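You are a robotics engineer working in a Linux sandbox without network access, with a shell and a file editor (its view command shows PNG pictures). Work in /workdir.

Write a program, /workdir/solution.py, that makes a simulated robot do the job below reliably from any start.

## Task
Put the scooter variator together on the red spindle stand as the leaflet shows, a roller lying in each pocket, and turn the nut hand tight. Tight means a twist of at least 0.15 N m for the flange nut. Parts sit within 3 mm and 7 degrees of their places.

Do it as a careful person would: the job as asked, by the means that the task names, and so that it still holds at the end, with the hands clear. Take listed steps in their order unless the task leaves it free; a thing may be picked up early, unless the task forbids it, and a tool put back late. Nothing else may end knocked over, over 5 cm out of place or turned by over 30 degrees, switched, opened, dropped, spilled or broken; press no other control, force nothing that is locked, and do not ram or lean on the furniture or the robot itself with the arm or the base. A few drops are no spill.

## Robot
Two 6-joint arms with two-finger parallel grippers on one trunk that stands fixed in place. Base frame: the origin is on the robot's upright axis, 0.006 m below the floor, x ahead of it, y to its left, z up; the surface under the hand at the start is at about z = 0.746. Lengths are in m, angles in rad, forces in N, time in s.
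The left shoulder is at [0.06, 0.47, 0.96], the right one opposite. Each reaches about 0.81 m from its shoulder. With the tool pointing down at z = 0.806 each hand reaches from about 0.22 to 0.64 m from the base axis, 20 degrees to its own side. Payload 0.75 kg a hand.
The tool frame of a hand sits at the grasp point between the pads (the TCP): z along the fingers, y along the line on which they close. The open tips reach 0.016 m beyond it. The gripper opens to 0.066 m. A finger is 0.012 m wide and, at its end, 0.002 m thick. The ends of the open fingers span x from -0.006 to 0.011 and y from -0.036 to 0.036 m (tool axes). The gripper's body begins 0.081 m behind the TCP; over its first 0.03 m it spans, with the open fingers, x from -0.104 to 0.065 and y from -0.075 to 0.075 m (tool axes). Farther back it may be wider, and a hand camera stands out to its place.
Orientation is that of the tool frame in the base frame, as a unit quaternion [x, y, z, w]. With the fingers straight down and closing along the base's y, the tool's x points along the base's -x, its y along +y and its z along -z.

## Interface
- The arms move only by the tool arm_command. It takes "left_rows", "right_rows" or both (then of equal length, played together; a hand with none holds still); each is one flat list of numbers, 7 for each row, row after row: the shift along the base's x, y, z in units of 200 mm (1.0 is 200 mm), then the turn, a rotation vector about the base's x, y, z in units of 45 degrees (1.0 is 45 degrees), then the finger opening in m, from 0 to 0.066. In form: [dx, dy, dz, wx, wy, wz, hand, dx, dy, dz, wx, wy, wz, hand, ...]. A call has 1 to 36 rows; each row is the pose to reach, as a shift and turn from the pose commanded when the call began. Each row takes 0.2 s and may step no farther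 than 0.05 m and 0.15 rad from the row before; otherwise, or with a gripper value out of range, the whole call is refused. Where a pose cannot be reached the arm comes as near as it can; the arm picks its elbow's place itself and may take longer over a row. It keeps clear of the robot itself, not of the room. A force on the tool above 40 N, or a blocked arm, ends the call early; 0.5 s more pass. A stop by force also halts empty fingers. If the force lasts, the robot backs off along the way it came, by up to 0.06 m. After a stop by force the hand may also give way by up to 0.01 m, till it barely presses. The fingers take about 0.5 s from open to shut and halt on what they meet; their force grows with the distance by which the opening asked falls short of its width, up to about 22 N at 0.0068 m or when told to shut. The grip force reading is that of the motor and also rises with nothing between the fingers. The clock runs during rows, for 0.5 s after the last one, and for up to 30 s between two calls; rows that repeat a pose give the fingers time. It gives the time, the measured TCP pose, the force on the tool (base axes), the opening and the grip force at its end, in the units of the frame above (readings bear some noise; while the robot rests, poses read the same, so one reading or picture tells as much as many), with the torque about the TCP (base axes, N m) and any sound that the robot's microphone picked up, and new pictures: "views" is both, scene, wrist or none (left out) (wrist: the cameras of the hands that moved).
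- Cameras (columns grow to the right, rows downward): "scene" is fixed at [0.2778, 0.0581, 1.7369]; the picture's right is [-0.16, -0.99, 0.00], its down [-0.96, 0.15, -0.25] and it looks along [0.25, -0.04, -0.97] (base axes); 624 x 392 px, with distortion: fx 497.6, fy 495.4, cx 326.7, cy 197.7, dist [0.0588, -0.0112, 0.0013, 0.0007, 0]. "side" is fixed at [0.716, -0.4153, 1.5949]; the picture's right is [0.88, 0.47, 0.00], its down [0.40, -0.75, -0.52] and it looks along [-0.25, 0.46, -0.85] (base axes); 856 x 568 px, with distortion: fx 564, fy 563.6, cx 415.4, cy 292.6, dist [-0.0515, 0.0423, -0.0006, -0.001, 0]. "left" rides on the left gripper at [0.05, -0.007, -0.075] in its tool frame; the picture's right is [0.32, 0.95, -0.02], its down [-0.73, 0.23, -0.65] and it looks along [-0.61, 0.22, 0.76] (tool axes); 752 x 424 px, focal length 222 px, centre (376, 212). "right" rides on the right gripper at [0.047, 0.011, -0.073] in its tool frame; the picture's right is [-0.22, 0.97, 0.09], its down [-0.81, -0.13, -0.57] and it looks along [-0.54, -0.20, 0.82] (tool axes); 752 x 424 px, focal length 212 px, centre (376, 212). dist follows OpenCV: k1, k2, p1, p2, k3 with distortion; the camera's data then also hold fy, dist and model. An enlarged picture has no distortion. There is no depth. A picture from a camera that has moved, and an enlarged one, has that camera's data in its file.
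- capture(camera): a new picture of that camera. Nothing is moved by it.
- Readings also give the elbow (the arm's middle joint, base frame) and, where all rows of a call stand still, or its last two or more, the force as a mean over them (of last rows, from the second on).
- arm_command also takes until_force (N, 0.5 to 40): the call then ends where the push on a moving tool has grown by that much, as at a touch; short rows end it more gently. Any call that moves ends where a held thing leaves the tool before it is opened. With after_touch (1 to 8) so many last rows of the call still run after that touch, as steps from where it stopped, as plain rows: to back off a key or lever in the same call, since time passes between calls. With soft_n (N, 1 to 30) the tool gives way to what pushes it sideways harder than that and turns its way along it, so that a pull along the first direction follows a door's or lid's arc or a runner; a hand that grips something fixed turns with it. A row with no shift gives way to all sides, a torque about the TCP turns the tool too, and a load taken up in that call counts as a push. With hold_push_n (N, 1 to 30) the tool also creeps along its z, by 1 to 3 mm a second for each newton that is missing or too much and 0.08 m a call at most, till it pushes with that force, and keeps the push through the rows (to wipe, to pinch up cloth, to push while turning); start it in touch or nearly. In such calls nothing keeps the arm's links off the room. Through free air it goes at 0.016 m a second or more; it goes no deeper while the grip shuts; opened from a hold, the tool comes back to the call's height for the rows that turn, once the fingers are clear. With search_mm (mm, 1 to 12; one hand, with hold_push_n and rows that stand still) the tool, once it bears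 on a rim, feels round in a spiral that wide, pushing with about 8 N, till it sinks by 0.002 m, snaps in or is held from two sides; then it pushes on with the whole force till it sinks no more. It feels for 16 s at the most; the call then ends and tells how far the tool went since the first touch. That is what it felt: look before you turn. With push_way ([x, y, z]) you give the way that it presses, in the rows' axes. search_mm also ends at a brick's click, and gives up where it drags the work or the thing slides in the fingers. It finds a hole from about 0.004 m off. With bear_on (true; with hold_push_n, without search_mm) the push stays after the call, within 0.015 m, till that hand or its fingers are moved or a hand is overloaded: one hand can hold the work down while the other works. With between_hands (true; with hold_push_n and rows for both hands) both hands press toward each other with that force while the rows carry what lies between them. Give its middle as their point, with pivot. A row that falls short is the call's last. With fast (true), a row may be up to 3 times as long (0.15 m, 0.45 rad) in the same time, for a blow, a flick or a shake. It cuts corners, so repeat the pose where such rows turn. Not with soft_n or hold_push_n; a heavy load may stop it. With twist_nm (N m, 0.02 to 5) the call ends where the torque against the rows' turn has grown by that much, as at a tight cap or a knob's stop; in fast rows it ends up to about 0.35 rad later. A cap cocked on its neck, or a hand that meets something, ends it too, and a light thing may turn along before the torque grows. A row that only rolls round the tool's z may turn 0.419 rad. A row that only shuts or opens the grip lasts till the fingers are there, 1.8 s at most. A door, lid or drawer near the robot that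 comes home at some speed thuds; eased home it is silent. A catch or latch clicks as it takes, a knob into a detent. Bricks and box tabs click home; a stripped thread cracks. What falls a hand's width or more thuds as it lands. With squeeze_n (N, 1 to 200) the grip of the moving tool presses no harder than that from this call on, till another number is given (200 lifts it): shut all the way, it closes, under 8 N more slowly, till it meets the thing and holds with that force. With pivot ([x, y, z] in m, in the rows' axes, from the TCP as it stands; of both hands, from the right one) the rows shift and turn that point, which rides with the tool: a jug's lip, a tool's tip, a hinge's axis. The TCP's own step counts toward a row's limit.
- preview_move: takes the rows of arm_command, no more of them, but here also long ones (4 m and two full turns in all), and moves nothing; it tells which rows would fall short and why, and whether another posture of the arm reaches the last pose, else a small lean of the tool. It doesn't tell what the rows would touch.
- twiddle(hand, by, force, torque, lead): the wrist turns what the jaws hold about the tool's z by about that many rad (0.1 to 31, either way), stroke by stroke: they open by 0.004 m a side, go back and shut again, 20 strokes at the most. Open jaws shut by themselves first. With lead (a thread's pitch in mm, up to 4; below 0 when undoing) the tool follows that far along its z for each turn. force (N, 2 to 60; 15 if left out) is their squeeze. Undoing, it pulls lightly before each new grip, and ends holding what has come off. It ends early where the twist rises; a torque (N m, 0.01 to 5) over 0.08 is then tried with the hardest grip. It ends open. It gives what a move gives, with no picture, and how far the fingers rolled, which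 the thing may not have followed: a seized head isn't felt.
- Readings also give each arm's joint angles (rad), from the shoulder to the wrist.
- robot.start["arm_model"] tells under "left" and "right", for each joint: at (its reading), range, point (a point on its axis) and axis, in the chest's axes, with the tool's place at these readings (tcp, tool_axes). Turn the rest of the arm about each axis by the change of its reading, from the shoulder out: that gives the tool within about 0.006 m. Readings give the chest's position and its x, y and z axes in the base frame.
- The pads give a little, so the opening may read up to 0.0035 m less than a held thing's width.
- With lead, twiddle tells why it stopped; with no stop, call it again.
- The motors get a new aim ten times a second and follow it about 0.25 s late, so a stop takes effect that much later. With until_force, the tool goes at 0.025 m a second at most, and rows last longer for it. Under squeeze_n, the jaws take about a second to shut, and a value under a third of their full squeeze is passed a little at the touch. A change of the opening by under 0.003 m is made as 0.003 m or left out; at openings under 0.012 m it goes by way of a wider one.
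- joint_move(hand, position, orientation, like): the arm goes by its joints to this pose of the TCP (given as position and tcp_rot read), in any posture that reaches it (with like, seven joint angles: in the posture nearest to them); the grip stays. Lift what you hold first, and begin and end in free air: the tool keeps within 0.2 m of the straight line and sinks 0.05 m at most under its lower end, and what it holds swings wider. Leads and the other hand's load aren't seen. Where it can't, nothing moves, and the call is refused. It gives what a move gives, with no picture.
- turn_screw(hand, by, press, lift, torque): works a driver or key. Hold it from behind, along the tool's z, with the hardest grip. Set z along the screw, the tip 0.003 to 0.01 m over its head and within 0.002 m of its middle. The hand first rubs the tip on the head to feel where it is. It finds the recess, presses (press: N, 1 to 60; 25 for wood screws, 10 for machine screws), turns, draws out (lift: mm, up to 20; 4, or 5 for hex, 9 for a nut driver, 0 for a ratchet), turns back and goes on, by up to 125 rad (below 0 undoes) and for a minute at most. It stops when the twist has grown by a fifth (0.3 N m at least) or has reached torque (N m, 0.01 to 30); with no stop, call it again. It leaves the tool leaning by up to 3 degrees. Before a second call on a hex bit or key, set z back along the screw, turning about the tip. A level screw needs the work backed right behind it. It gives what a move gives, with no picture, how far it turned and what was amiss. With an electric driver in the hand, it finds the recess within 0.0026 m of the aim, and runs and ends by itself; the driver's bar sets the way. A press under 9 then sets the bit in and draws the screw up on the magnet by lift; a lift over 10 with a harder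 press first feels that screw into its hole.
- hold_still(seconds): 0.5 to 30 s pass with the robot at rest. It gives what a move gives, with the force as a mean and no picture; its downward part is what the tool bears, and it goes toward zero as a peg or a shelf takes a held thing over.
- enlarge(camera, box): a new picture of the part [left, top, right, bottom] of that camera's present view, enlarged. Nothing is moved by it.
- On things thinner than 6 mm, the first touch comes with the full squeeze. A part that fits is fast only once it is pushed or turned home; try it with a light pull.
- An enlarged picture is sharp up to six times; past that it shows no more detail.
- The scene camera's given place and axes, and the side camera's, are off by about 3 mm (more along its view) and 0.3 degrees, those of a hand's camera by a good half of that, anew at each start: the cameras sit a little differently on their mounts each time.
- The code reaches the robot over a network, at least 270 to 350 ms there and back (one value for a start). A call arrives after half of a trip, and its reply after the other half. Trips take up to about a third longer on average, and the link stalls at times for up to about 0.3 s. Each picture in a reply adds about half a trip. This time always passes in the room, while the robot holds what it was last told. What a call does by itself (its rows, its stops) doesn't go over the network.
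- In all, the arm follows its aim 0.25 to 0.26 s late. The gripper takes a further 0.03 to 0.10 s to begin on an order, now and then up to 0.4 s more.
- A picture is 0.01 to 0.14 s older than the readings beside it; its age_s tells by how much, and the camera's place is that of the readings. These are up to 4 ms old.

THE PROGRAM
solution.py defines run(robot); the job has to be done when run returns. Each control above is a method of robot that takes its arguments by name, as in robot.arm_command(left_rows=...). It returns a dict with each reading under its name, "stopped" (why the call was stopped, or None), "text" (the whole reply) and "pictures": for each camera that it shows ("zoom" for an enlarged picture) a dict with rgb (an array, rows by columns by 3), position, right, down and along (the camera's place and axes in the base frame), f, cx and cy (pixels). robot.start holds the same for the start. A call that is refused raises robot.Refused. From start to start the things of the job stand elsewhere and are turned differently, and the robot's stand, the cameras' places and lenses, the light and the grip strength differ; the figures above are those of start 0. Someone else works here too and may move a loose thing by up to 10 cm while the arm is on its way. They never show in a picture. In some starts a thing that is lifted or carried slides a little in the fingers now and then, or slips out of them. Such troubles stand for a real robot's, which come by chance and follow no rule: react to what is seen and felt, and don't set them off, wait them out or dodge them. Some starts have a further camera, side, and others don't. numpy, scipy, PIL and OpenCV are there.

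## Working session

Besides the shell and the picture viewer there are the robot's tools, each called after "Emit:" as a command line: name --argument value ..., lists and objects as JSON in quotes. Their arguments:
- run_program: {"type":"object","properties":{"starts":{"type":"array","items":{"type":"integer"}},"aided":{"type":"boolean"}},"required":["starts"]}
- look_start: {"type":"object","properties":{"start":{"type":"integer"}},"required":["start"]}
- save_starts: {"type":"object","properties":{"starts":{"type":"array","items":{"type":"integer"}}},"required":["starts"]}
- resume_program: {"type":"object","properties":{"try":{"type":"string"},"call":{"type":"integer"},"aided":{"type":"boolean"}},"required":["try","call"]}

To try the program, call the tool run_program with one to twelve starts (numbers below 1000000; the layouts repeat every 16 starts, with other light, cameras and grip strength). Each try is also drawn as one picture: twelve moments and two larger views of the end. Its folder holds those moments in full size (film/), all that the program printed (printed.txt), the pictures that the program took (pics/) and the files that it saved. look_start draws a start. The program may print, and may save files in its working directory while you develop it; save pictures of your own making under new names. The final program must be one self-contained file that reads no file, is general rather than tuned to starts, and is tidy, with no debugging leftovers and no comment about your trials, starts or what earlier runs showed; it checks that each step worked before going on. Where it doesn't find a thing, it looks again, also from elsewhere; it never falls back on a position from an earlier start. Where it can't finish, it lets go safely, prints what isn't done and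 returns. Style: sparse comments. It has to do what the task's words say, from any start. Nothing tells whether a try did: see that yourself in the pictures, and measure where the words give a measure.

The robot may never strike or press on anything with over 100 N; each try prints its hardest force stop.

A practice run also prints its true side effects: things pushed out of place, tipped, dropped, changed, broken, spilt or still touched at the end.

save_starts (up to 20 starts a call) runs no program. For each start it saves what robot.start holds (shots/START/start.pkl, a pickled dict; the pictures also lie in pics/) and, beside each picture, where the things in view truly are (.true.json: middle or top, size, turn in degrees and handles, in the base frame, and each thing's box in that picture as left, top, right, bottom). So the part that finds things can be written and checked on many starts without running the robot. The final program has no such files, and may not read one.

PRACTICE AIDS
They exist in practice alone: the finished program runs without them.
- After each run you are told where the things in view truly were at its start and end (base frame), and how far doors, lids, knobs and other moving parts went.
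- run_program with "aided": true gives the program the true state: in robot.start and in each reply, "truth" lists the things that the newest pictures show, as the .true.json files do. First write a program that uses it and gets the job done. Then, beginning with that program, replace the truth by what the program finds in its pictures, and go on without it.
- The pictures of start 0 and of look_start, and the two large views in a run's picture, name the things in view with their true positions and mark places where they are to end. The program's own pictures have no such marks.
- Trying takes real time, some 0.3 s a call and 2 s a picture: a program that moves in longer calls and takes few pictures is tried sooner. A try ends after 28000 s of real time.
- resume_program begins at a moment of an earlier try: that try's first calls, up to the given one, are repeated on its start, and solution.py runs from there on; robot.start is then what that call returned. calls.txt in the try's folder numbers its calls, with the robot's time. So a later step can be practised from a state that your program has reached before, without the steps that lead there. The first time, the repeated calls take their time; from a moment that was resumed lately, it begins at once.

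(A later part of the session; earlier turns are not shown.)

View /workdir/pics/a.png

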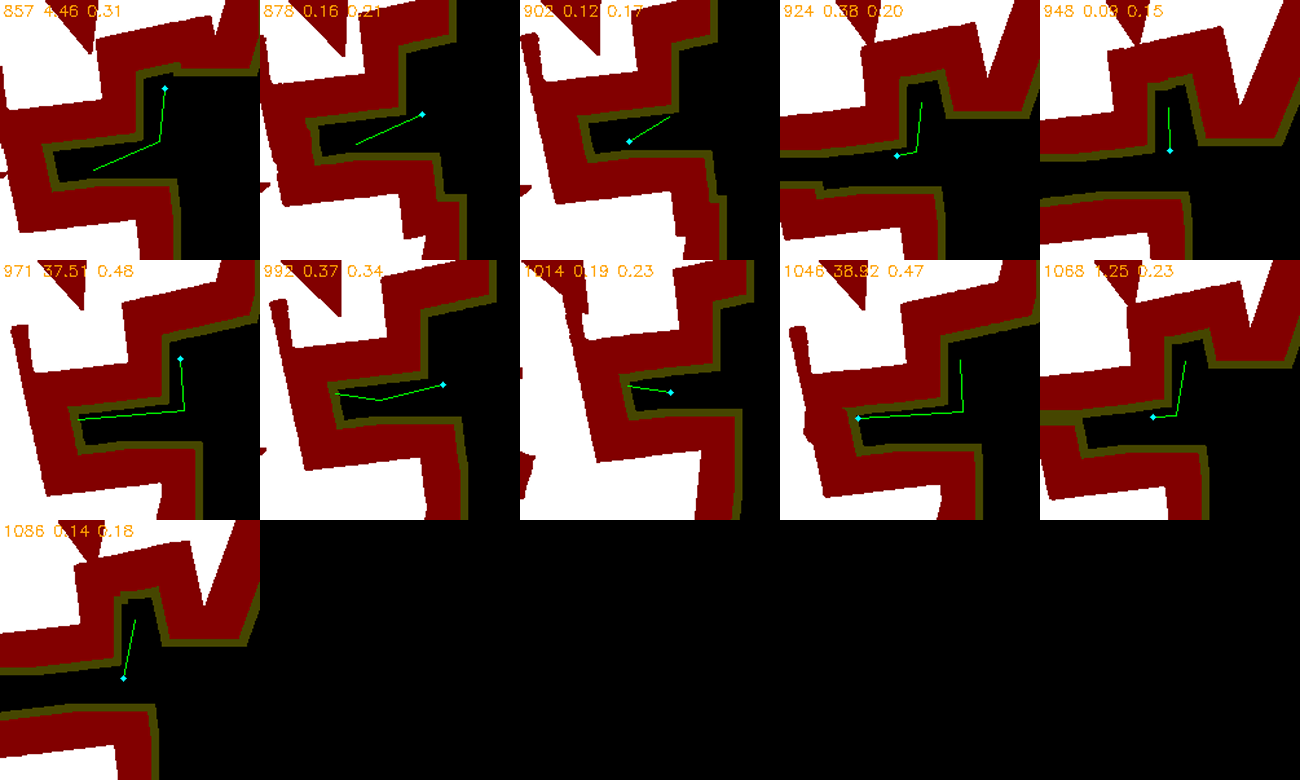

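```bash
cd /workdir && wc -l src/*.py && cat src/i_job.py
```

```text
   91 src/a_geom.py
  117 src/b_shape.py
  127 src/c_parts.py
  245 src/d_vision.py
  282 src/e_arm.py
  124 src/g_survey.py
  565 src/h_bench.py
  423 src/i_job.py
 1974 total


# ---------------------------------------------------------------- the job

ROLL = 2.7   # the wrist's turn to either side for a stroke on the nut


class Job(Bench):
    def __init__(self, robot):
        super().__init__(robot)
        self.target = self.held = self.lost_at = None
        self.tried = []

    # ------------------------------------------------------------ choosing a grip

    def grips(self, kind):
        """Ways to pinch a part: closing axis, width and whether the part can be put in when held so."""
        if kind == 'roller':
            return [(EZ, 14, True), (-EZ, 14, True)] + [(toward(a * DEG), 18, False) for a in range(0, 360, 30)]
        if kind == 'piece':
            return [(sign * axis, width, axis is EY)
                    for axis, width in ((EY, 19), (EX, 11), (EZ, 16)) for sign in (1, -1)]
        angles = {'nut': range(0, 360, 60), 'sheave': range(30, 360, 60)}.get(kind, range(0, 360, 15))
        return [(toward(a * DEG), WIDTH[kind], True) for a in angles]

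    def strain(self, arm, T, roll=0.0):
        """How awkward a tool pose is for the arm."""
        turn, slack = wrap(heading(-T[:3, 0]) - arm.bearing(T[:3, 3])), arm.slack(T)
        return 0.05 * abs(turn - roll) + 10 * max(0, 0.022 - slack) + 10 * (abs(turn) > 2.8 or slack < 0.012)

    def best_seat(self, arm, kind, hold):
        rise, roll = EZ * (ENTRIES[kind][0] + 10) * self.k, ROLL * (kind == 'nut')
        return min(((self.strain(arm, shifted(self.axle @ seat @ inv(hold), rise), roll), seat)
                    for seat in self.seats(kind)), key=lambda option: option[0])

    def obstacles(self, but):
        things = [('stand', self.stand)] + [(p.kind, p.T) for p in self.loose + self.fitted if p is not but]
        return np.vstack([PLINTH] + [apply(T, self.shapes[kind].points[::3]) for kind, T in things])

    def crowding(self, T, hand, obstacles):
        """What the hand lacks of a safe distance from the table and from other things."""
        low = apply(T, HAND_CORNERS)[:, 2].min() - self.table
        return max(0, 0.004 - hand.distance(apply(inv(T), obstacles))) + 5 * max(0, 0.018 - low)

    def put_downs(self, kind, hold):
        """Ways to put a part so held on a level: cost, the tool's pose and the pose in which the part comes to rest."""
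        def grounded(R):
            return pose(R, -R @ shape.centre * [1, 1, 0] - EZ * (shape.points @ R[2]).min())

        shape, ways = self.shapes[kind], []
        ups = [rot(EZ * a * DEG) @ up
               for up in RESTS[kind] for a in range(0, 360, 60 if kind == 'nut' and up[0] else 360)]
        for up in (up for up in ups if hold[2, :3] @ up < 0):
            R, amiss = upright(up), angle_between(up, ups[0])
            for lean in range(-ROCK[kind], ROCK[kind] + 1, 6):
                T = grounded(R @ rot(hold[1, :3] * lean * DEG)) @ inv(hold)
                if T[2, 2] < -0.5 and apply(T, HAND_CORNERS)[:, 2].min() > 0.018:
                    ways.append((2 * amiss + 0.03 * abs(lean), T, grounded(R)))
        return ways

    def plan_grasp(self, arm, part, limit=8.0):
        """The tool's pose for a grasp, the width there, and whether the part can go straight to its seat."""
        def surcharge(T, width, direct):
            if not arm.reaches(T):
                return np.inf
            hold = self.levelled(kind, inv(T) @ part.T)
            if direct:
                sequel = min(self.best_seat(arm, kind, hold)[0], 2)
            else:
                sequel = 0.5 * min((way[0] for way in self.put_downs(kind, hold)), default=np.inf)
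            return sequel + 150 * self.crowding(T, hands[width], obstacles)

        kind, centre, options = part.kind, self.middle(part), []
        pinch = apply(part.T, np.array(PINCH[kind]) * self.k) + 1.5 * MM * EZ * (kind == 'roller')
        top = part.T[:3, :3] @ RESTS[kind][0]
        skews = (0, -15, 15) if apart(centre, arm.chain.shoulder) > 0.66 else (0,)
        for (axis, width, fitting), skew in product(self.grips(kind), skews):
            y = rot(EZ * skew * DEG) @ part.T[:3, :3] @ axis
            for tilt in np.arange(-57, 58, 3) * DEG if abs(y[2]) < 0.6 else ():
                z = rot(y * tilt) @ unit(y * y[2] - EZ)
                R = np.c_[np.cross(y, z), y, z]
                T = pose(R, pinch + y * ((centre - pinch) @ y) - R @ (TIP * [kind != 'nut', 1, 1]))
                lean = abs(np.arcsin(z @ part.T[:3, 2])) if kind == 'roller' else angle_between(z, -top)
                direct = fitting and not skew and lean <= LEAN[kind] * DEG
                cost = (lean if direct else 1.6 + 0.2 * lean + 0.2 * (not fitting)) + 0.3 * angle_between(z, -EZ)
                cost += self.strain(arm, T) + 0.04 * abs(skew) + 0.3 * sum((y @ before) ** 8 for before in self.tried)
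                by_flange = kind == 'nut' and lean > 55 * DEG
                options.append((cost, T, (25 if by_flange else width) * self.k, direct))
        hands = {width: hand_shape(width + 0.01) for width in {option[2] for option in options}}
        obstacles = self.obstacles(part)
        T, width, direct = cheapest(options, surcharge, kind, limit)
        trace('grasp', kind, angle_between(T[:3, 2], -EZ) / DEG, arm.joints_for(T), direct, self.crowding(T, hands[width], obstacles))
        return T, width, direct

    def stranded(self, arm, part):
        """Whether a part lies on its side so that the arm has no grasp with which to set it upright."""
        with suppress(Trouble):
            if abs(part.T[2, :3] @ RESTS[part.kind][0]) < 0.5:
                self.plan_grasp(arm, part, 2.9)
            return False
        return True

    def levelled(self, kind, hold):
        """A roller counts as turned about its axis so that the fingers come from its top."""
        return hold @ spun(heading(-hold[2, :3])) if kind == 'roller' else hold

    # ------------------------------------------------------------ picking

    def pick(self, arm, part):
        """Takes hold of a part. Tells whether it can go to its seat as it is held."""
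        T = self.plan_grasp(arm, part)[0]
        arm.swing(arm.within_reach(shifted(T, -T[:3, 2] * 0.045 + 0.04 * EZ), 0.012))
        arm.line(shifted(T, -T[:3, 2] * 0.035))
        self.spot(arm, part)
        again, width, direct = self.plan_grasp(arm, part)
        if norm(gap(T, again)[3:]) > 0.4:
            arm.line(shifted(T, -T[:3, 2] * 0.08))
            arm.swing(shifted(again, -again[:3, 2] * 0.08))
        T, arm.order = again, width + 0.01
        self.tried.append(T[:3, 1])
        arm.line(shifted(T, -T[:3, 2] * 0.016), 0.006)
        arm.settle(shifted(T, -T[:3, 2] * 0.016), 2 * MM, 4 * MM, 2 * DEG, 6)
        arm.line(shifted(T, -T[:3, 2] * 0.001), 0.004)
        self.pinch(arm, part, T, width, 0.003 if direct else 0.007)
        self.tried.pop()
        self.loose.remove(part)
        if self.entered(part.kind, part.T) is None:
            away = EZ * 2 if apart(self.middle(part), self.stand[:3, 3]) < 0.06 else EZ - arm.T[:3, 2]
            arm.line(shifted(arm.T, away * 0.012), 0.005)
            self.check_hold(arm, part)
        return direct

    def pinch(self, arm, part, T, width, excess=0.003):
        arm.settle(T, (0.6 if part.kind == 'nut' else 1.2) * MM, 1.2 * MM, 1.2 * DEG, 8)
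        if norm(gap(arm.T, T)[:3]) > 0.006:
            raise Trouble(f'the fingers do not get round the {part.kind}')
        part.hold = inv(arm.T) @ part.T
        arm.jaws(0)
        trace('shut', arm.opening * 1e3, width * 1e3, arm.reply[arm.side + '_grip_force'], gap(T, arm.T)[:3] * 1e3, arm.reply[arm.side + '_force'])
        if not -0.003 < arm.opening - width < excess:
            raise Trouble(f'the grip missed the {part.kind}')
        self.held, arm.grip = part, arm.opening

    def check_hold(self, arm, part):
        shape, before = self.shapes[part.kind], part.hold
        view = self.past_stand(arm.look(apply(arm.T @ before, shape.centre), shape.radius * 0.85 + 0.008))
        guesses = [arm.T @ pose(rot(EY * a * DEG), TIP) @ pose(None, -TIP) @ before for a in (-12, -6, 0, 6, 12)]
        fit = locate(view, shape, guesses, 0.006, stiffness(0.002, [3 * DEG, 10 * DEG, 5 * DEG], arm.T[:3, :3]))
        if fit.score > 0.45 and fit.count > 40:
            hold = inv(arm.T) @ fit.T
            if part.kind in ROUND:
                hold[:3, :3] = turn_onto(before[:3, 2], hold[:3, 2]) @ before[:3, :3]
            trace('hold change', gap(before, hold)[:3] * 1e3, gap(before, hold)[3:] / DEG)
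            part.hold = hold
        part.hold = self.levelled(part.kind, part.hold)

    def carry(self, arm, part, T):
        """Takes the held part to a tool pose, no higher than the things on the way call for."""
        shape, obstacles = self.shapes[part.kind], self.obstacles(part)
        hang = max(A[2, 3] - apply(A @ part.hold, shape.points)[:, 2].min() for A in (arm.T, T))
        unknown = 0.06 if any(self.missing(kind) for kind in ('boss',) + LARGE if kind != part.kind) else 0.025
        short = shifted(T, np.r_[unit(arm.T[:2, 3] - T[:2, 3]) * (0.09 + shape.radius), 0])
        for stop in (short, T)[apart(arm.T[:3, 3], T[:3, 3]) < 0.11 + shape.radius:]:
            way = np.linspace(arm.T[:2, 3], stop[:2, 3], 20)
            near = cdist(obstacles[:, :2], way).min(1) < shape.radius + 0.025
            height = obstacles[near, 2].max(initial=self.table + unknown) + hang + 0.015
            if stop is short:
                stop[2, 3] = height
            self.travel(arm, arm.within_reach(stop, 0.012), height - self.table, 0.018)

    def set_down(self, arm, part, room=0.04):
        """Puts the held part on the table within easy reach, as nearly upright as the grip allows."""
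        def surcharge(T, rest):
            if not arm.reaches(T):
                return np.inf
            return 150 * self.crowding(T, hand, obstacles) + 1.5 * self.stranded(arm, Part(part.kind, rest))

        radius, ways = self.shapes[part.kind].radius, self.put_downs(part.kind, part.hold)
        obstacles, hand, options = self.obstacles(part), hand_shape(arm.opening + 0.012), []
        for x, y in product((0.33, 0.3), (0.15, 0.19, 0.23, 0.28)):
            spot = np.array([x - radius, arm.sign * y, self.table])
            cramped = 20 * max(0, radius + room - cdist(obstacles[:, :2], [spot[:2]]).min())
            for (cost, *poses), yaw in product(ways, range(0, 360, 15)):
                T, rest = pose(rot(EZ * yaw * DEG), spot) @ poses
                options.append((cost + cramped + self.strain(arm, T), T, rest))
        T, rest = cheapest(options, surcharge, 'table')
        trace('set down', angle_between(T[:3, 2], -EZ) / DEG, arm.joints_for(T), rest[2, :3], rest[:3, 3] * 1e3, self.crowding(T, hand, obstacles))
        self.carry(arm, part, shifted(T, 0.018 * EZ))
        self.press(arm, T, 0)
        part.T, part.quality, self.held = rest, SURE, None
        self.loose.append(part)
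        arm.jaws(arm.opening + 0.012)
        arm.line(shifted(arm.T, 0.02 * EZ - arm.T[:3, 2] * 0.03), 0.006)

    # ------------------------------------------------------------ placing

    def press(self, arm, T, push=0.007):
        """Lowers the tool to a pose, aiming by up to push beyond it if it is held up. Returns the height left."""
        high, goal, extra = arm.T[2, 3] - T[2, 3], 0.0, 0.0
        while high > 0.0008 and extra <= push:
            goal = max(high - 0.008, 0) if not extra else max(high - 0.003, 0) - extra
            arm.line(shifted(T, EZ * goal), 0.003, learn=False)
            before, high = high, arm.T[2, 3] - T[2, 3]
            trace('press', goal * 1e3, gap(T, arm.T) * 1e3, arm.reply[arm.side + '_force'], arm.opening)
            extra = extra + 0.003 if before - high < 0.0015 else 0.0
        if goal < 0:
            arm.relax()
        return high

    def poised(self, part, rise):
        """The tool's pose that has the held part so high above its seat."""
        return self.axle @ shifted(part.seat, EZ * rise * self.k) @ inv(part.hold)

    def rise(self, arm, part):
        return (arm.T[2, 3] - self.poised(part, 0)[2, 3]) / self.k

    def insert(self, arm, part, entry, end):
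        """Lines the held part up above an entry and lowers it through. A retry aims against the way the tool slid."""
        # A piece on its rib turns the sheave along toward the plate's notch; held outward, it clears the notch's end.
        into_notch = part.kind == 'piece' and not end
        aside = outward = (self.axle @ part.seat)[:3, 0] * 0.8 * MM * into_notch
        for attempt, swerve in enumerate((0, 80, -80, 0)):
            if attempt or part.kind == 'piece' and not 1 < self.rise(arm, part) - entry < 8:
                arm.line(self.poised(part, entry + 5), 0.004)
            self.check_hold(arm, part)
            doubt = (1 if part.kind in LARGE else 3) * MM
            view = self.check_stand(arm, (self.shapes[part.kind], arm.T @ part.hold), doubt=doubt)
            if into_notch:
                self.spin += self.notch_turn(self.past_stand(view), part.seat)
            height = entry + 3 if attempt else min(entry + 3, self.rise(arm, part) + 1)
            arm.settle(shifted(self.poised(part, height), aside), 0.5 * MM, 1.8 * MM)
            trace('entry', entry, gap(self.poised(part, height), arm.T) * 1e3, arm.reply[arm.side + '_force'])
            goal = shifted(self.poised(part, end), aside)
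            if self.press(arm, shifted(goal, outward * (1 + attempt))) < 2 * MM:
                return
            self.check_hold(arm, part)
            if self.rise(arm, part) < end + 2:
                return
            aside = outward + toward(heading(gap(arm.T, goal)) + swerve * DEG) * 0.8 * MM
        raise Trouble(f'the {part.kind} does not go in')

    def place(self, arm, part):
        kind, entries, before = part.kind, ENTRIES[part.kind], len(self.fitted)
        part.seat = self.entered(kind, part.T)
        if part.seat is None:
            part.seat = self.best_seat(arm, kind, part.hold)[1]
            self.carry(arm, part, self.poised(part, entries[0] + 12))
        ends = [rise + 3 for rise in entries[1:]] + [{'roller': 5, 'nut': 7}.get(kind, 0)]
        for entry, end in zip(entries, ends):
            if not end or self.rise(arm, part) > end + 1:
                self.insert(arm, part, entry, end)
        if kind == 'nut':
            self.tighten(arm, part)
        self.let_go(arm)
        self.take_stock(arm, kind)
        if len(self.fitted) <= before:
            raise Trouble(f'the {kind} does not sit in its place')

    def let_go(self, arm):
        self.held = None
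        arm.jaws(arm.opening + 0.008)
        arm.line(arm.within_reach(shifted(arm.T, EZ * 0.028), 0.008), 0.005)

    def tighten(self, arm, part):
        """Screws the held nut down, stroke by stroke, until it stands up to the twist."""
        for _ in range(14):
            arm.line(shifted(arm.T, -EZ * max(0.0015, (self.rise(arm, part) - 4) * self.k)), learn=False)
            try:
                arm.roll(max(arm.q[5] + ROLL - 0.2, 0), PITCH, twist_nm=0.08)
                trace('stroke', self.rise(arm, part), arm.twist, arm.reply[arm.side + '_force'])
            except Stopped as stop:
                if 'torque' not in str(stop):
                    raise
                self.tight = self.pull_tight(arm)
                if self.tight:
                    return
            self.regrip(arm, part)
        raise Trouble('the nut does not get tight')

    def pull_tight(self, arm):
        twists = []
        while len(twists) < 16 and arm.q[5] > -ROLL - 0.2 and arm.opening < arm.grip + MM:
            arm.roll(0.06)
            twists.append(arm.twist)
            if len(twists) >= 3 and not 0.1 < np.mean(twists[-3:]) < 0.3:
                break
        trace('twists', np.round(twists, 2).tolist(), arm.opening, arm.grip)
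        return len(twists) >= 3 and np.mean(twists[-3:]) > 0.22

    def regrip(self, arm, part):
        """Opens, turns the wrist back and takes the nut by its flats again."""
        shape, T = self.shapes['nut'], arm.T @ part.hold
        arm.jaws(0.03)
        arm.roll(arm.q[5] - ROLL + 0.15)
        view = self.past_stand(arm.look(apply(T, shape.centre), 0.02))
        guesses = [pose(rot(EZ * a * DEG), T[:3, 3]) for a in range(0, 60, 10)]
        self.note_part(arm, part, locate(view, shape, guesses, 0.006, stiffness(0.003, [DEG, DEG, 8 * DEG])))
        self.note_stand(pose(self.axle[:3, :3], np.r_[part.T[:2, 3], self.stand[2, 3]]))
        yaw = heading(-arm.T[:3, 0]) - 0.2
        R = attitude(yaw + wrap(heading(part.T[:3, 1]) - yaw, 60 * DEG))
        part.T = pose(rot(EZ * heading(part.T[:3, 0])), part.T[:3, 3])
        self.pinch(arm, part, pose(R, part.T[:3, 3] + EZ * (PINCH['nut'][2] * self.k + TIP[2])), WIDTH['nut'] * self.k)

    # ------------------------------------------------------------ the course of the work

    def wake(self):
        for arm in self.arms:
            self.park(arm)
        for arm in self.arms:
            for bearing in (30, 45, 15):
                arm.jaws(0.035)
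                if arm.find_mount():
                    break
                self.overlook(self.switch(arm), self.tiles(arm, [bearing], [0.4])[0], 1)
        self.find_stand(self.arm)

    def get_bearings(self):
        """Calibrates each arm on the stand and looks its side of the table over."""
        while len(self.calibrated) < len(self.arms):
            self.move_stand(WORK_PLACE)
            arm = self.switch(next(arm for arm in [self.arm] + self.arms if arm not in self.calibrated))
            for distance, turn, tilt in ((0.16, 0, 0), (0.1, -110, 0), (0.1, 110, 0), (0.12, 0, 25), (0.085, 0, 0)):
                self.sight_stand(arm, distance, turn * DEG, tilt * DEG)
                self.expect_stand_at_hand()
            for point in self.tiles(arm, (42, 17), (0.35, 0.47, 0.59, 0.71)):
                self.survey(arm, point)
            self.calibrated.append(arm)
        self.plan_tour(np.array([0.55, 0.2 * self.arm.sign]))

    def expect_stand_at_hand(self):
        if apart(self.stand[:3, 3], WORK_PLACE) > 0.035:
            raise Trouble('the stand has been moved')

    def build(self, count):
        """Fits parts in the leaflet's order until so many are in place."""
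        while len(self.fitted) < count:
            self.move_stand(WORK_PLACE)
            part = self.find(self.undone()[0])
            trace('=====', part.kind, part.quality)
            arm = self.arm_for(self.middle(part))
            if self.witness is not arm:
                self.visit_stand(arm)
                self.expect_stand_at_hand()
            self.target = part
            self.take(arm, part)
            self.place(arm, part)
            self.target, self.tried = None, []

    def take(self, arm, part):
        """Gets a grip with which the part can be fitted, putting it down and taking it anew if need be."""
        for _ in range(6):
            self.inspect(arm, part)
            if self.pick(arm, part):
                return
            self.set_down(arm, part)
        raise Trouble(f'the {part.kind} cannot be got into a fitting grip')

    def free_hand(self):
        """Puts down what the working hand holds, or leaves it on its way to the seat, and draws back."""
        arm, part = self.arm, self.held
        arm.trim, arm.adrift = np.zeros(6), True
        if part and arm.holding and self.entered(part.kind, arm.T @ part.hold) is None:
            self.check_hold(arm, part)
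            self.set_down(arm, part, 0.12)
        else:
            if self.target in self.loose:
                self.loose.remove(self.target)
                self.lost_at = self.middle(self.target) if self.target.quality >= SURE else None
            elif self.target:
                self.lost_at = arm.T[:3, 3]
            self.target = None
            self.let_go(arm)
        self.target = None

    def recover(self):
        """After a setback, sees anew how things stand."""
        self.free_hand()
        kind = self.undone()[0]
        self.take_stock(self.arm, kind)
        if self.lost_at is not None and self.missing(kind):
            self.plan_tour(self.lost_at)
            self.survey(self.arm, np.r_[self.lost_at[:2], self.table], 0.12)
        self.lost_at = None

    def persist(self, step, remedy, tries):
        for attempt in range(tries):
            self.attempt = attempt
            try:
                if attempt:
                    remedy()
                return step()
            except (Trouble, self.robot.Refused, np.linalg.LinAlgError) as trouble:
                setback = str(trouble)
                trace('SETBACK', setback)
        raise Defeat(setback)

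    def work(self):
        self.persist(self.wake, self.free_hand, 4)
        self.persist(self.get_bearings, self.free_hand, 6)
        for count in range(sum(COUNTS.values())):
            trace(save(self, str(count)))
            self.persist(partial(self.build, count + 1), self.recover, 14)
        trace(save(self, '14'))
        if self.taken_from is not None:
            self.persist(partial(self.move_stand, self.taken_from), self.free_hand, 3)

    def withdraw(self):
        """Lets go safely and takes the hands away."""
        for step in (self.free_hand, lambda: self.park(self.arm)):
            with suppress(Defeat):
                self.persist(step, lambda: self.let_go(self.arm), 3)


def run(robot):
    job = Job(robot)
    try:
        job.work()
        print('The variator is together, its nut is tight and the stand is back in its place.')
    except Defeat as reason:
        undone = job.undone() + ['putting the stand back'] * (job.taken_from is not None)
        print(f'Stopped, because {reason}. Not done: {", ".join(undone)}.')
    finally:
        job.withdraw()
```

```bash
cd /workdir && cat build.py && ls runs | tail -30 && diff -r /tmp/src_30 src | head -400
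```

```text
import sys,glob,base64,zlib,re
# build.py final | dev [state.pkl] [extra]
s=''.join(open(f).read() for f in sorted(glob.glob('/workdir/src/*.py')))
if sys.argv[1]=='final':s=re.sub(r'(?m)^ *trace\(.*\n','',s)
else:
    s+=''.join(open('/workdir/exp/%s.py'%f).read() for f in['dbg']+[a for a in sys.argv[2:] if '/' not in a])
    for a in sys.argv[2:]:
        if '/' in a:
            f=sorted(glob.glob(a))[-1];c=int(f.split('state_')[1][:4]);print(f,c)
            s+='\nCALL=%d\nSTATE=%r\n'%(c,base64.b64encode(zlib.compress(open(f,'rb').read())).decode())
compile(s,'s','exec');open('/workdir/solution.py','w').write(s)
025_start147
025_start148
025_start149
025_start150
025_start151
025_start152
025_start153
025_start158
025_start159
026_start153
027_start153
028_start153
029_start153
030_start154
030_start155
030_start156
030_start157
030_start160
030_start161
030_start162
030_start163
030_start164
030_start165
030_start166
030_start167
031_start153
032_start153
033_start153
034_start153
035_start153
diff -r /tmp/src_30/h_bench.py src/h_bench.py
40c40
<         self.stand, self.spin, self.table = None, 0.0, 0.746
---
>         self.stand, self.taken_from, self.spin, self.table = None, None, 0.0, 0.746
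233,234c233
<     def fetch_stand(self):
<         """Pulls the stand to the work place."""
---
>     def move_stand(self, place):
239c238
<             if apart(self.stand[:3, 3], WORK_PLACE) < (0.015 if attempt else 0.025):
---
>             if apart(self.stand[:3, 3], place) < (0.015 if attempt else 0.025):
241c240
<             arm = self.arm_for(self.stand[:3, 3])
---
>             arm = self.arm_for(max(self.stand[:2, 3], place, key=partial(apart, WORK_PLACE)))
244c243
<             before, goal = self.stand[:3, 3], self.next_stop(arm, WORK_PLACE)
---
>             before, goal = self.stand[:3, 3], self.next_stop(arm, place)
249c248,259
<         raise Trouble('the stand does not come within reach')
---
>         raise Trouble('the stand does not slide to where it should')
> 
>     def off_mat(self, arm, middle, points):
>         """Which of the points on the table round a middle show neither the green mat nor the stand."""
>         seen, bare = np.zeros((2, len(points)), bool)
>         for ahead in (0.05, -0.05):
>             view = self.past_stand(self.overlook(arm, middle + ahead * toward(arm.bearing(middle)), 1))
>             shown = view.inside(view.project(points)) & view.clear(points)
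>             colours = view.colours(points[shown])
>             bare[shown] |= (colours[:, 1] > 1.15 * colours[:, 0]) | (redness(colours) > 0.11)
>             seen |= shown
>         return seen & ~bare & (np.abs(apply(inv(self.stand), points)).max(1) > 0.066)
252,253c262,268
<         """Where to pull the stand on its way to a goal so that it keeps to the bare mat."""
<         here = self.stand[:2, 3]
---
>         """Where to slide the stand on its way to a goal so that it keeps to the bare mat."""
>         def toll(stop):
>             way = np.vstack([np.linspace(end, stop, int(apart(end, stop) / cell) + 1) for end in (here, goal)])
>             x, y = np.clip(np.rint((way - middle[:2]) @ R[:2, :2] / cell).astype(int).T + n, 0, 2 * n)
>             return cell * (1 + 100 * np.logaddexp(0, -clearance[x, y] / 0.005)).sum() + 0.05 * (stop is not goal)
> 
>         here, R, cell, n = self.stand[:2, 3], self.stand[:3, :3], 0.0025, 100
256,267c271,274
<         view = self.past_stand(self.overlook(arm, np.r_[(here + goal) / 2, self.table], 0.2))
<         grid = np.mgrid[-40:41, -40:41, :1].reshape(3, -1).T * 0.005 + np.r_[(here + goal) / 2, self.table + 0.003]
<         beside_stand = np.abs(apply(inv(self.stand), grid)).max(1) > 0.068
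<         grid = grid[view.inside(view.project(grid)) & view.clear(grid) & beside_stand]
<         colours = view.colours(grid)
<         taken = grid[(colours[:, 1] < 1.15 * colours[:, 0]) & (redness(colours) < 0.11), :2]
< 
<         def scraping(stop):
<             way = np.vstack([np.linspace(here, stop, 12), np.linspace(stop, goal, 12)])
<             out = np.abs((taken[:, None] - way) @ self.stand[:2, :2]).max(2).min(1)
<             return (np.maximum(0, 0.072 - out) ** 2).sum()
< 
---
>         middle = np.r_[(here + goal) / 2, self.table + 0.003]
>         grid = middle + np.mgrid[-n:n + 1, -n:n + 1, :1].reshape(3, -1).T @ R.T * cell
>         taken = cv2.erode(np.uint8(self.off_mat(arm, middle, grid)).reshape(2 * n + 1, -1), np.ones((3, 3), np.uint8))
>         clearance = (cv2.distanceTransform(1 - taken, cv2.DIST_C, 3) - 1.5) * cell - 62.5 * self.k
269,272c276,279
<         stops = [(0.0, goal)] + [(0.001 + 0.02 * abs(d), here + (goal - here) * share + aside * d)
<                                  for share in (0, 0.3, 0.6) for d in np.arange(-8, 9, 2) * 0.01 if d]
<         trace('scraping', scraping(goal), min(scraping(stop) + cost for cost, stop in stops))
<         return min(stops, key=lambda stop: stop[0] + scraping(stop[1]))[1]
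---
>         detours = [here + (goal - here) * share + aside * d
>                    for share in (0, 0.2, 0.4, 0.6, 0.8) for d in np.arange(-9, 10) * 0.01 if abs(d) > 0.015]
>         trace(plan_picture(clearance, taken, (np.array([here, min([goal] + detours, key=toll), goal]) - middle[:2]) @ R[:2, :2] / cell + n, toll(goal), min(map(toll, detours))))
>         return min([goal] + detours, key=toll)
275c282
<         """Pulls the stand by its spindle, with a finger behind it as nearly as the arm's reach allows."""
---
>         """Slides the stand by its spindle or the clamped hub, with a finger behind it as nearly as the reach allows."""
279c286,287
<         point = apply(self.stand, (0, 0, (90 if self.on_stand('plate') else 69 if self.fitted else 38) * self.k))
---
>         height = 90 if self.on_stand('plate') and not self.on_stand('nut') else 69 if self.fitted else 38
>         point = apply(self.stand, EZ * height * self.k)
288a297,298
>         if self.taken_from is None:
>             self.taken_from = self.stand[:2, 3]
296c306
<         if arm.opening > 0.008:
---
>         with suppress(Stopped):
304,305c314,317
<         start, along, pull = arm.T, unit(way), unit(way) * 5
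<         for _ in range(30):
---
>         """Moves the gripping hand in short strokes, aiming ahead by what the soft joints give under the pull."""
>         start, along = arm.T, unit(way)
>         pull = 5 * along + 5 * EZ * bool(self.on_stand('sheave'))   # the hand bears the parts' weight
>         for count in range(30):
307c319
<             if done > norm(way) - 0.004:
---
>             if done > norm(way) - 0.004 or arm.opening < 0.008:
312,313c324,329
<             aim = arm.chain.fk(arm.lead(q, np.clip((q - arm.q) / 0.004, -1, 1)) + give)
<             arm.command([moved(arm.aim, gap(arm.aim, aim) * j / 4) for j in range(1, 5)])
---
>             stroke = gap(arm.aim, arm.chain.fk(arm.lead(q, np.clip((q - arm.q) / 0.004, -1, 1)) + give))
>             stroke /= max(1, norm(stroke[:3]) / 0.03)
>             # The arm is stiffest toward its shoulder, so a tug that way starts a stand that sticks.
>             tug = -0.02 * toward(arm.bearing(start[:3, 3])) * (count > 1 and done < 0.005)
>             arm.command([shifted(moved(arm.aim, stroke * s), tug * np.sin(np.pi * s)) for s in (0.25, 0.5, 0.75, 1)])
>             trace('haul', gap(start, arm.T)[:3] * 1e3, gap(start, arm.T)[3:] / DEG, 'lag', gap(arm.chain.fk(arm.q), arm.aim)[:3] * 1e3, 'pull', pull, arm.reply[arm.side + '_force'], arm.opening * 1e3)
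diff -r /tmp/src_30/i_job.py src/i_job.py
320c320
<             self.fetch_stand()
---
>             self.move_stand(WORK_PLACE)
337c337
<             self.fetch_stand()
---
>             self.move_stand(WORK_PLACE)
402a403,405
>         trace(save(self, '14'))
>         if self.taken_from is not None:
>             self.persist(partial(self.move_stand, self.taken_from), self.free_hand, 3)
406c409
<         for step in [self.free_hand] * bool(self.undone()) + [lambda: self.park(self.arm)]:
---
>         for step in (self.free_hand, lambda: self.park(self.arm)):
415c418
<         print('The variator is together and its nut is tight.')
---
>         print('The variator is together, its nut is tight and the stand is back in its place.')
417c420,421
<         print(f'Stopped, because {reason}. Not done: {", ".join(job.undone())}.')
---
>         undone = job.undone() + ['putting the stand back'] * (job.taken_from is not None)
>         print(f'Stopped, because {reason}. Not done: {", ".join(undone)}.')
```

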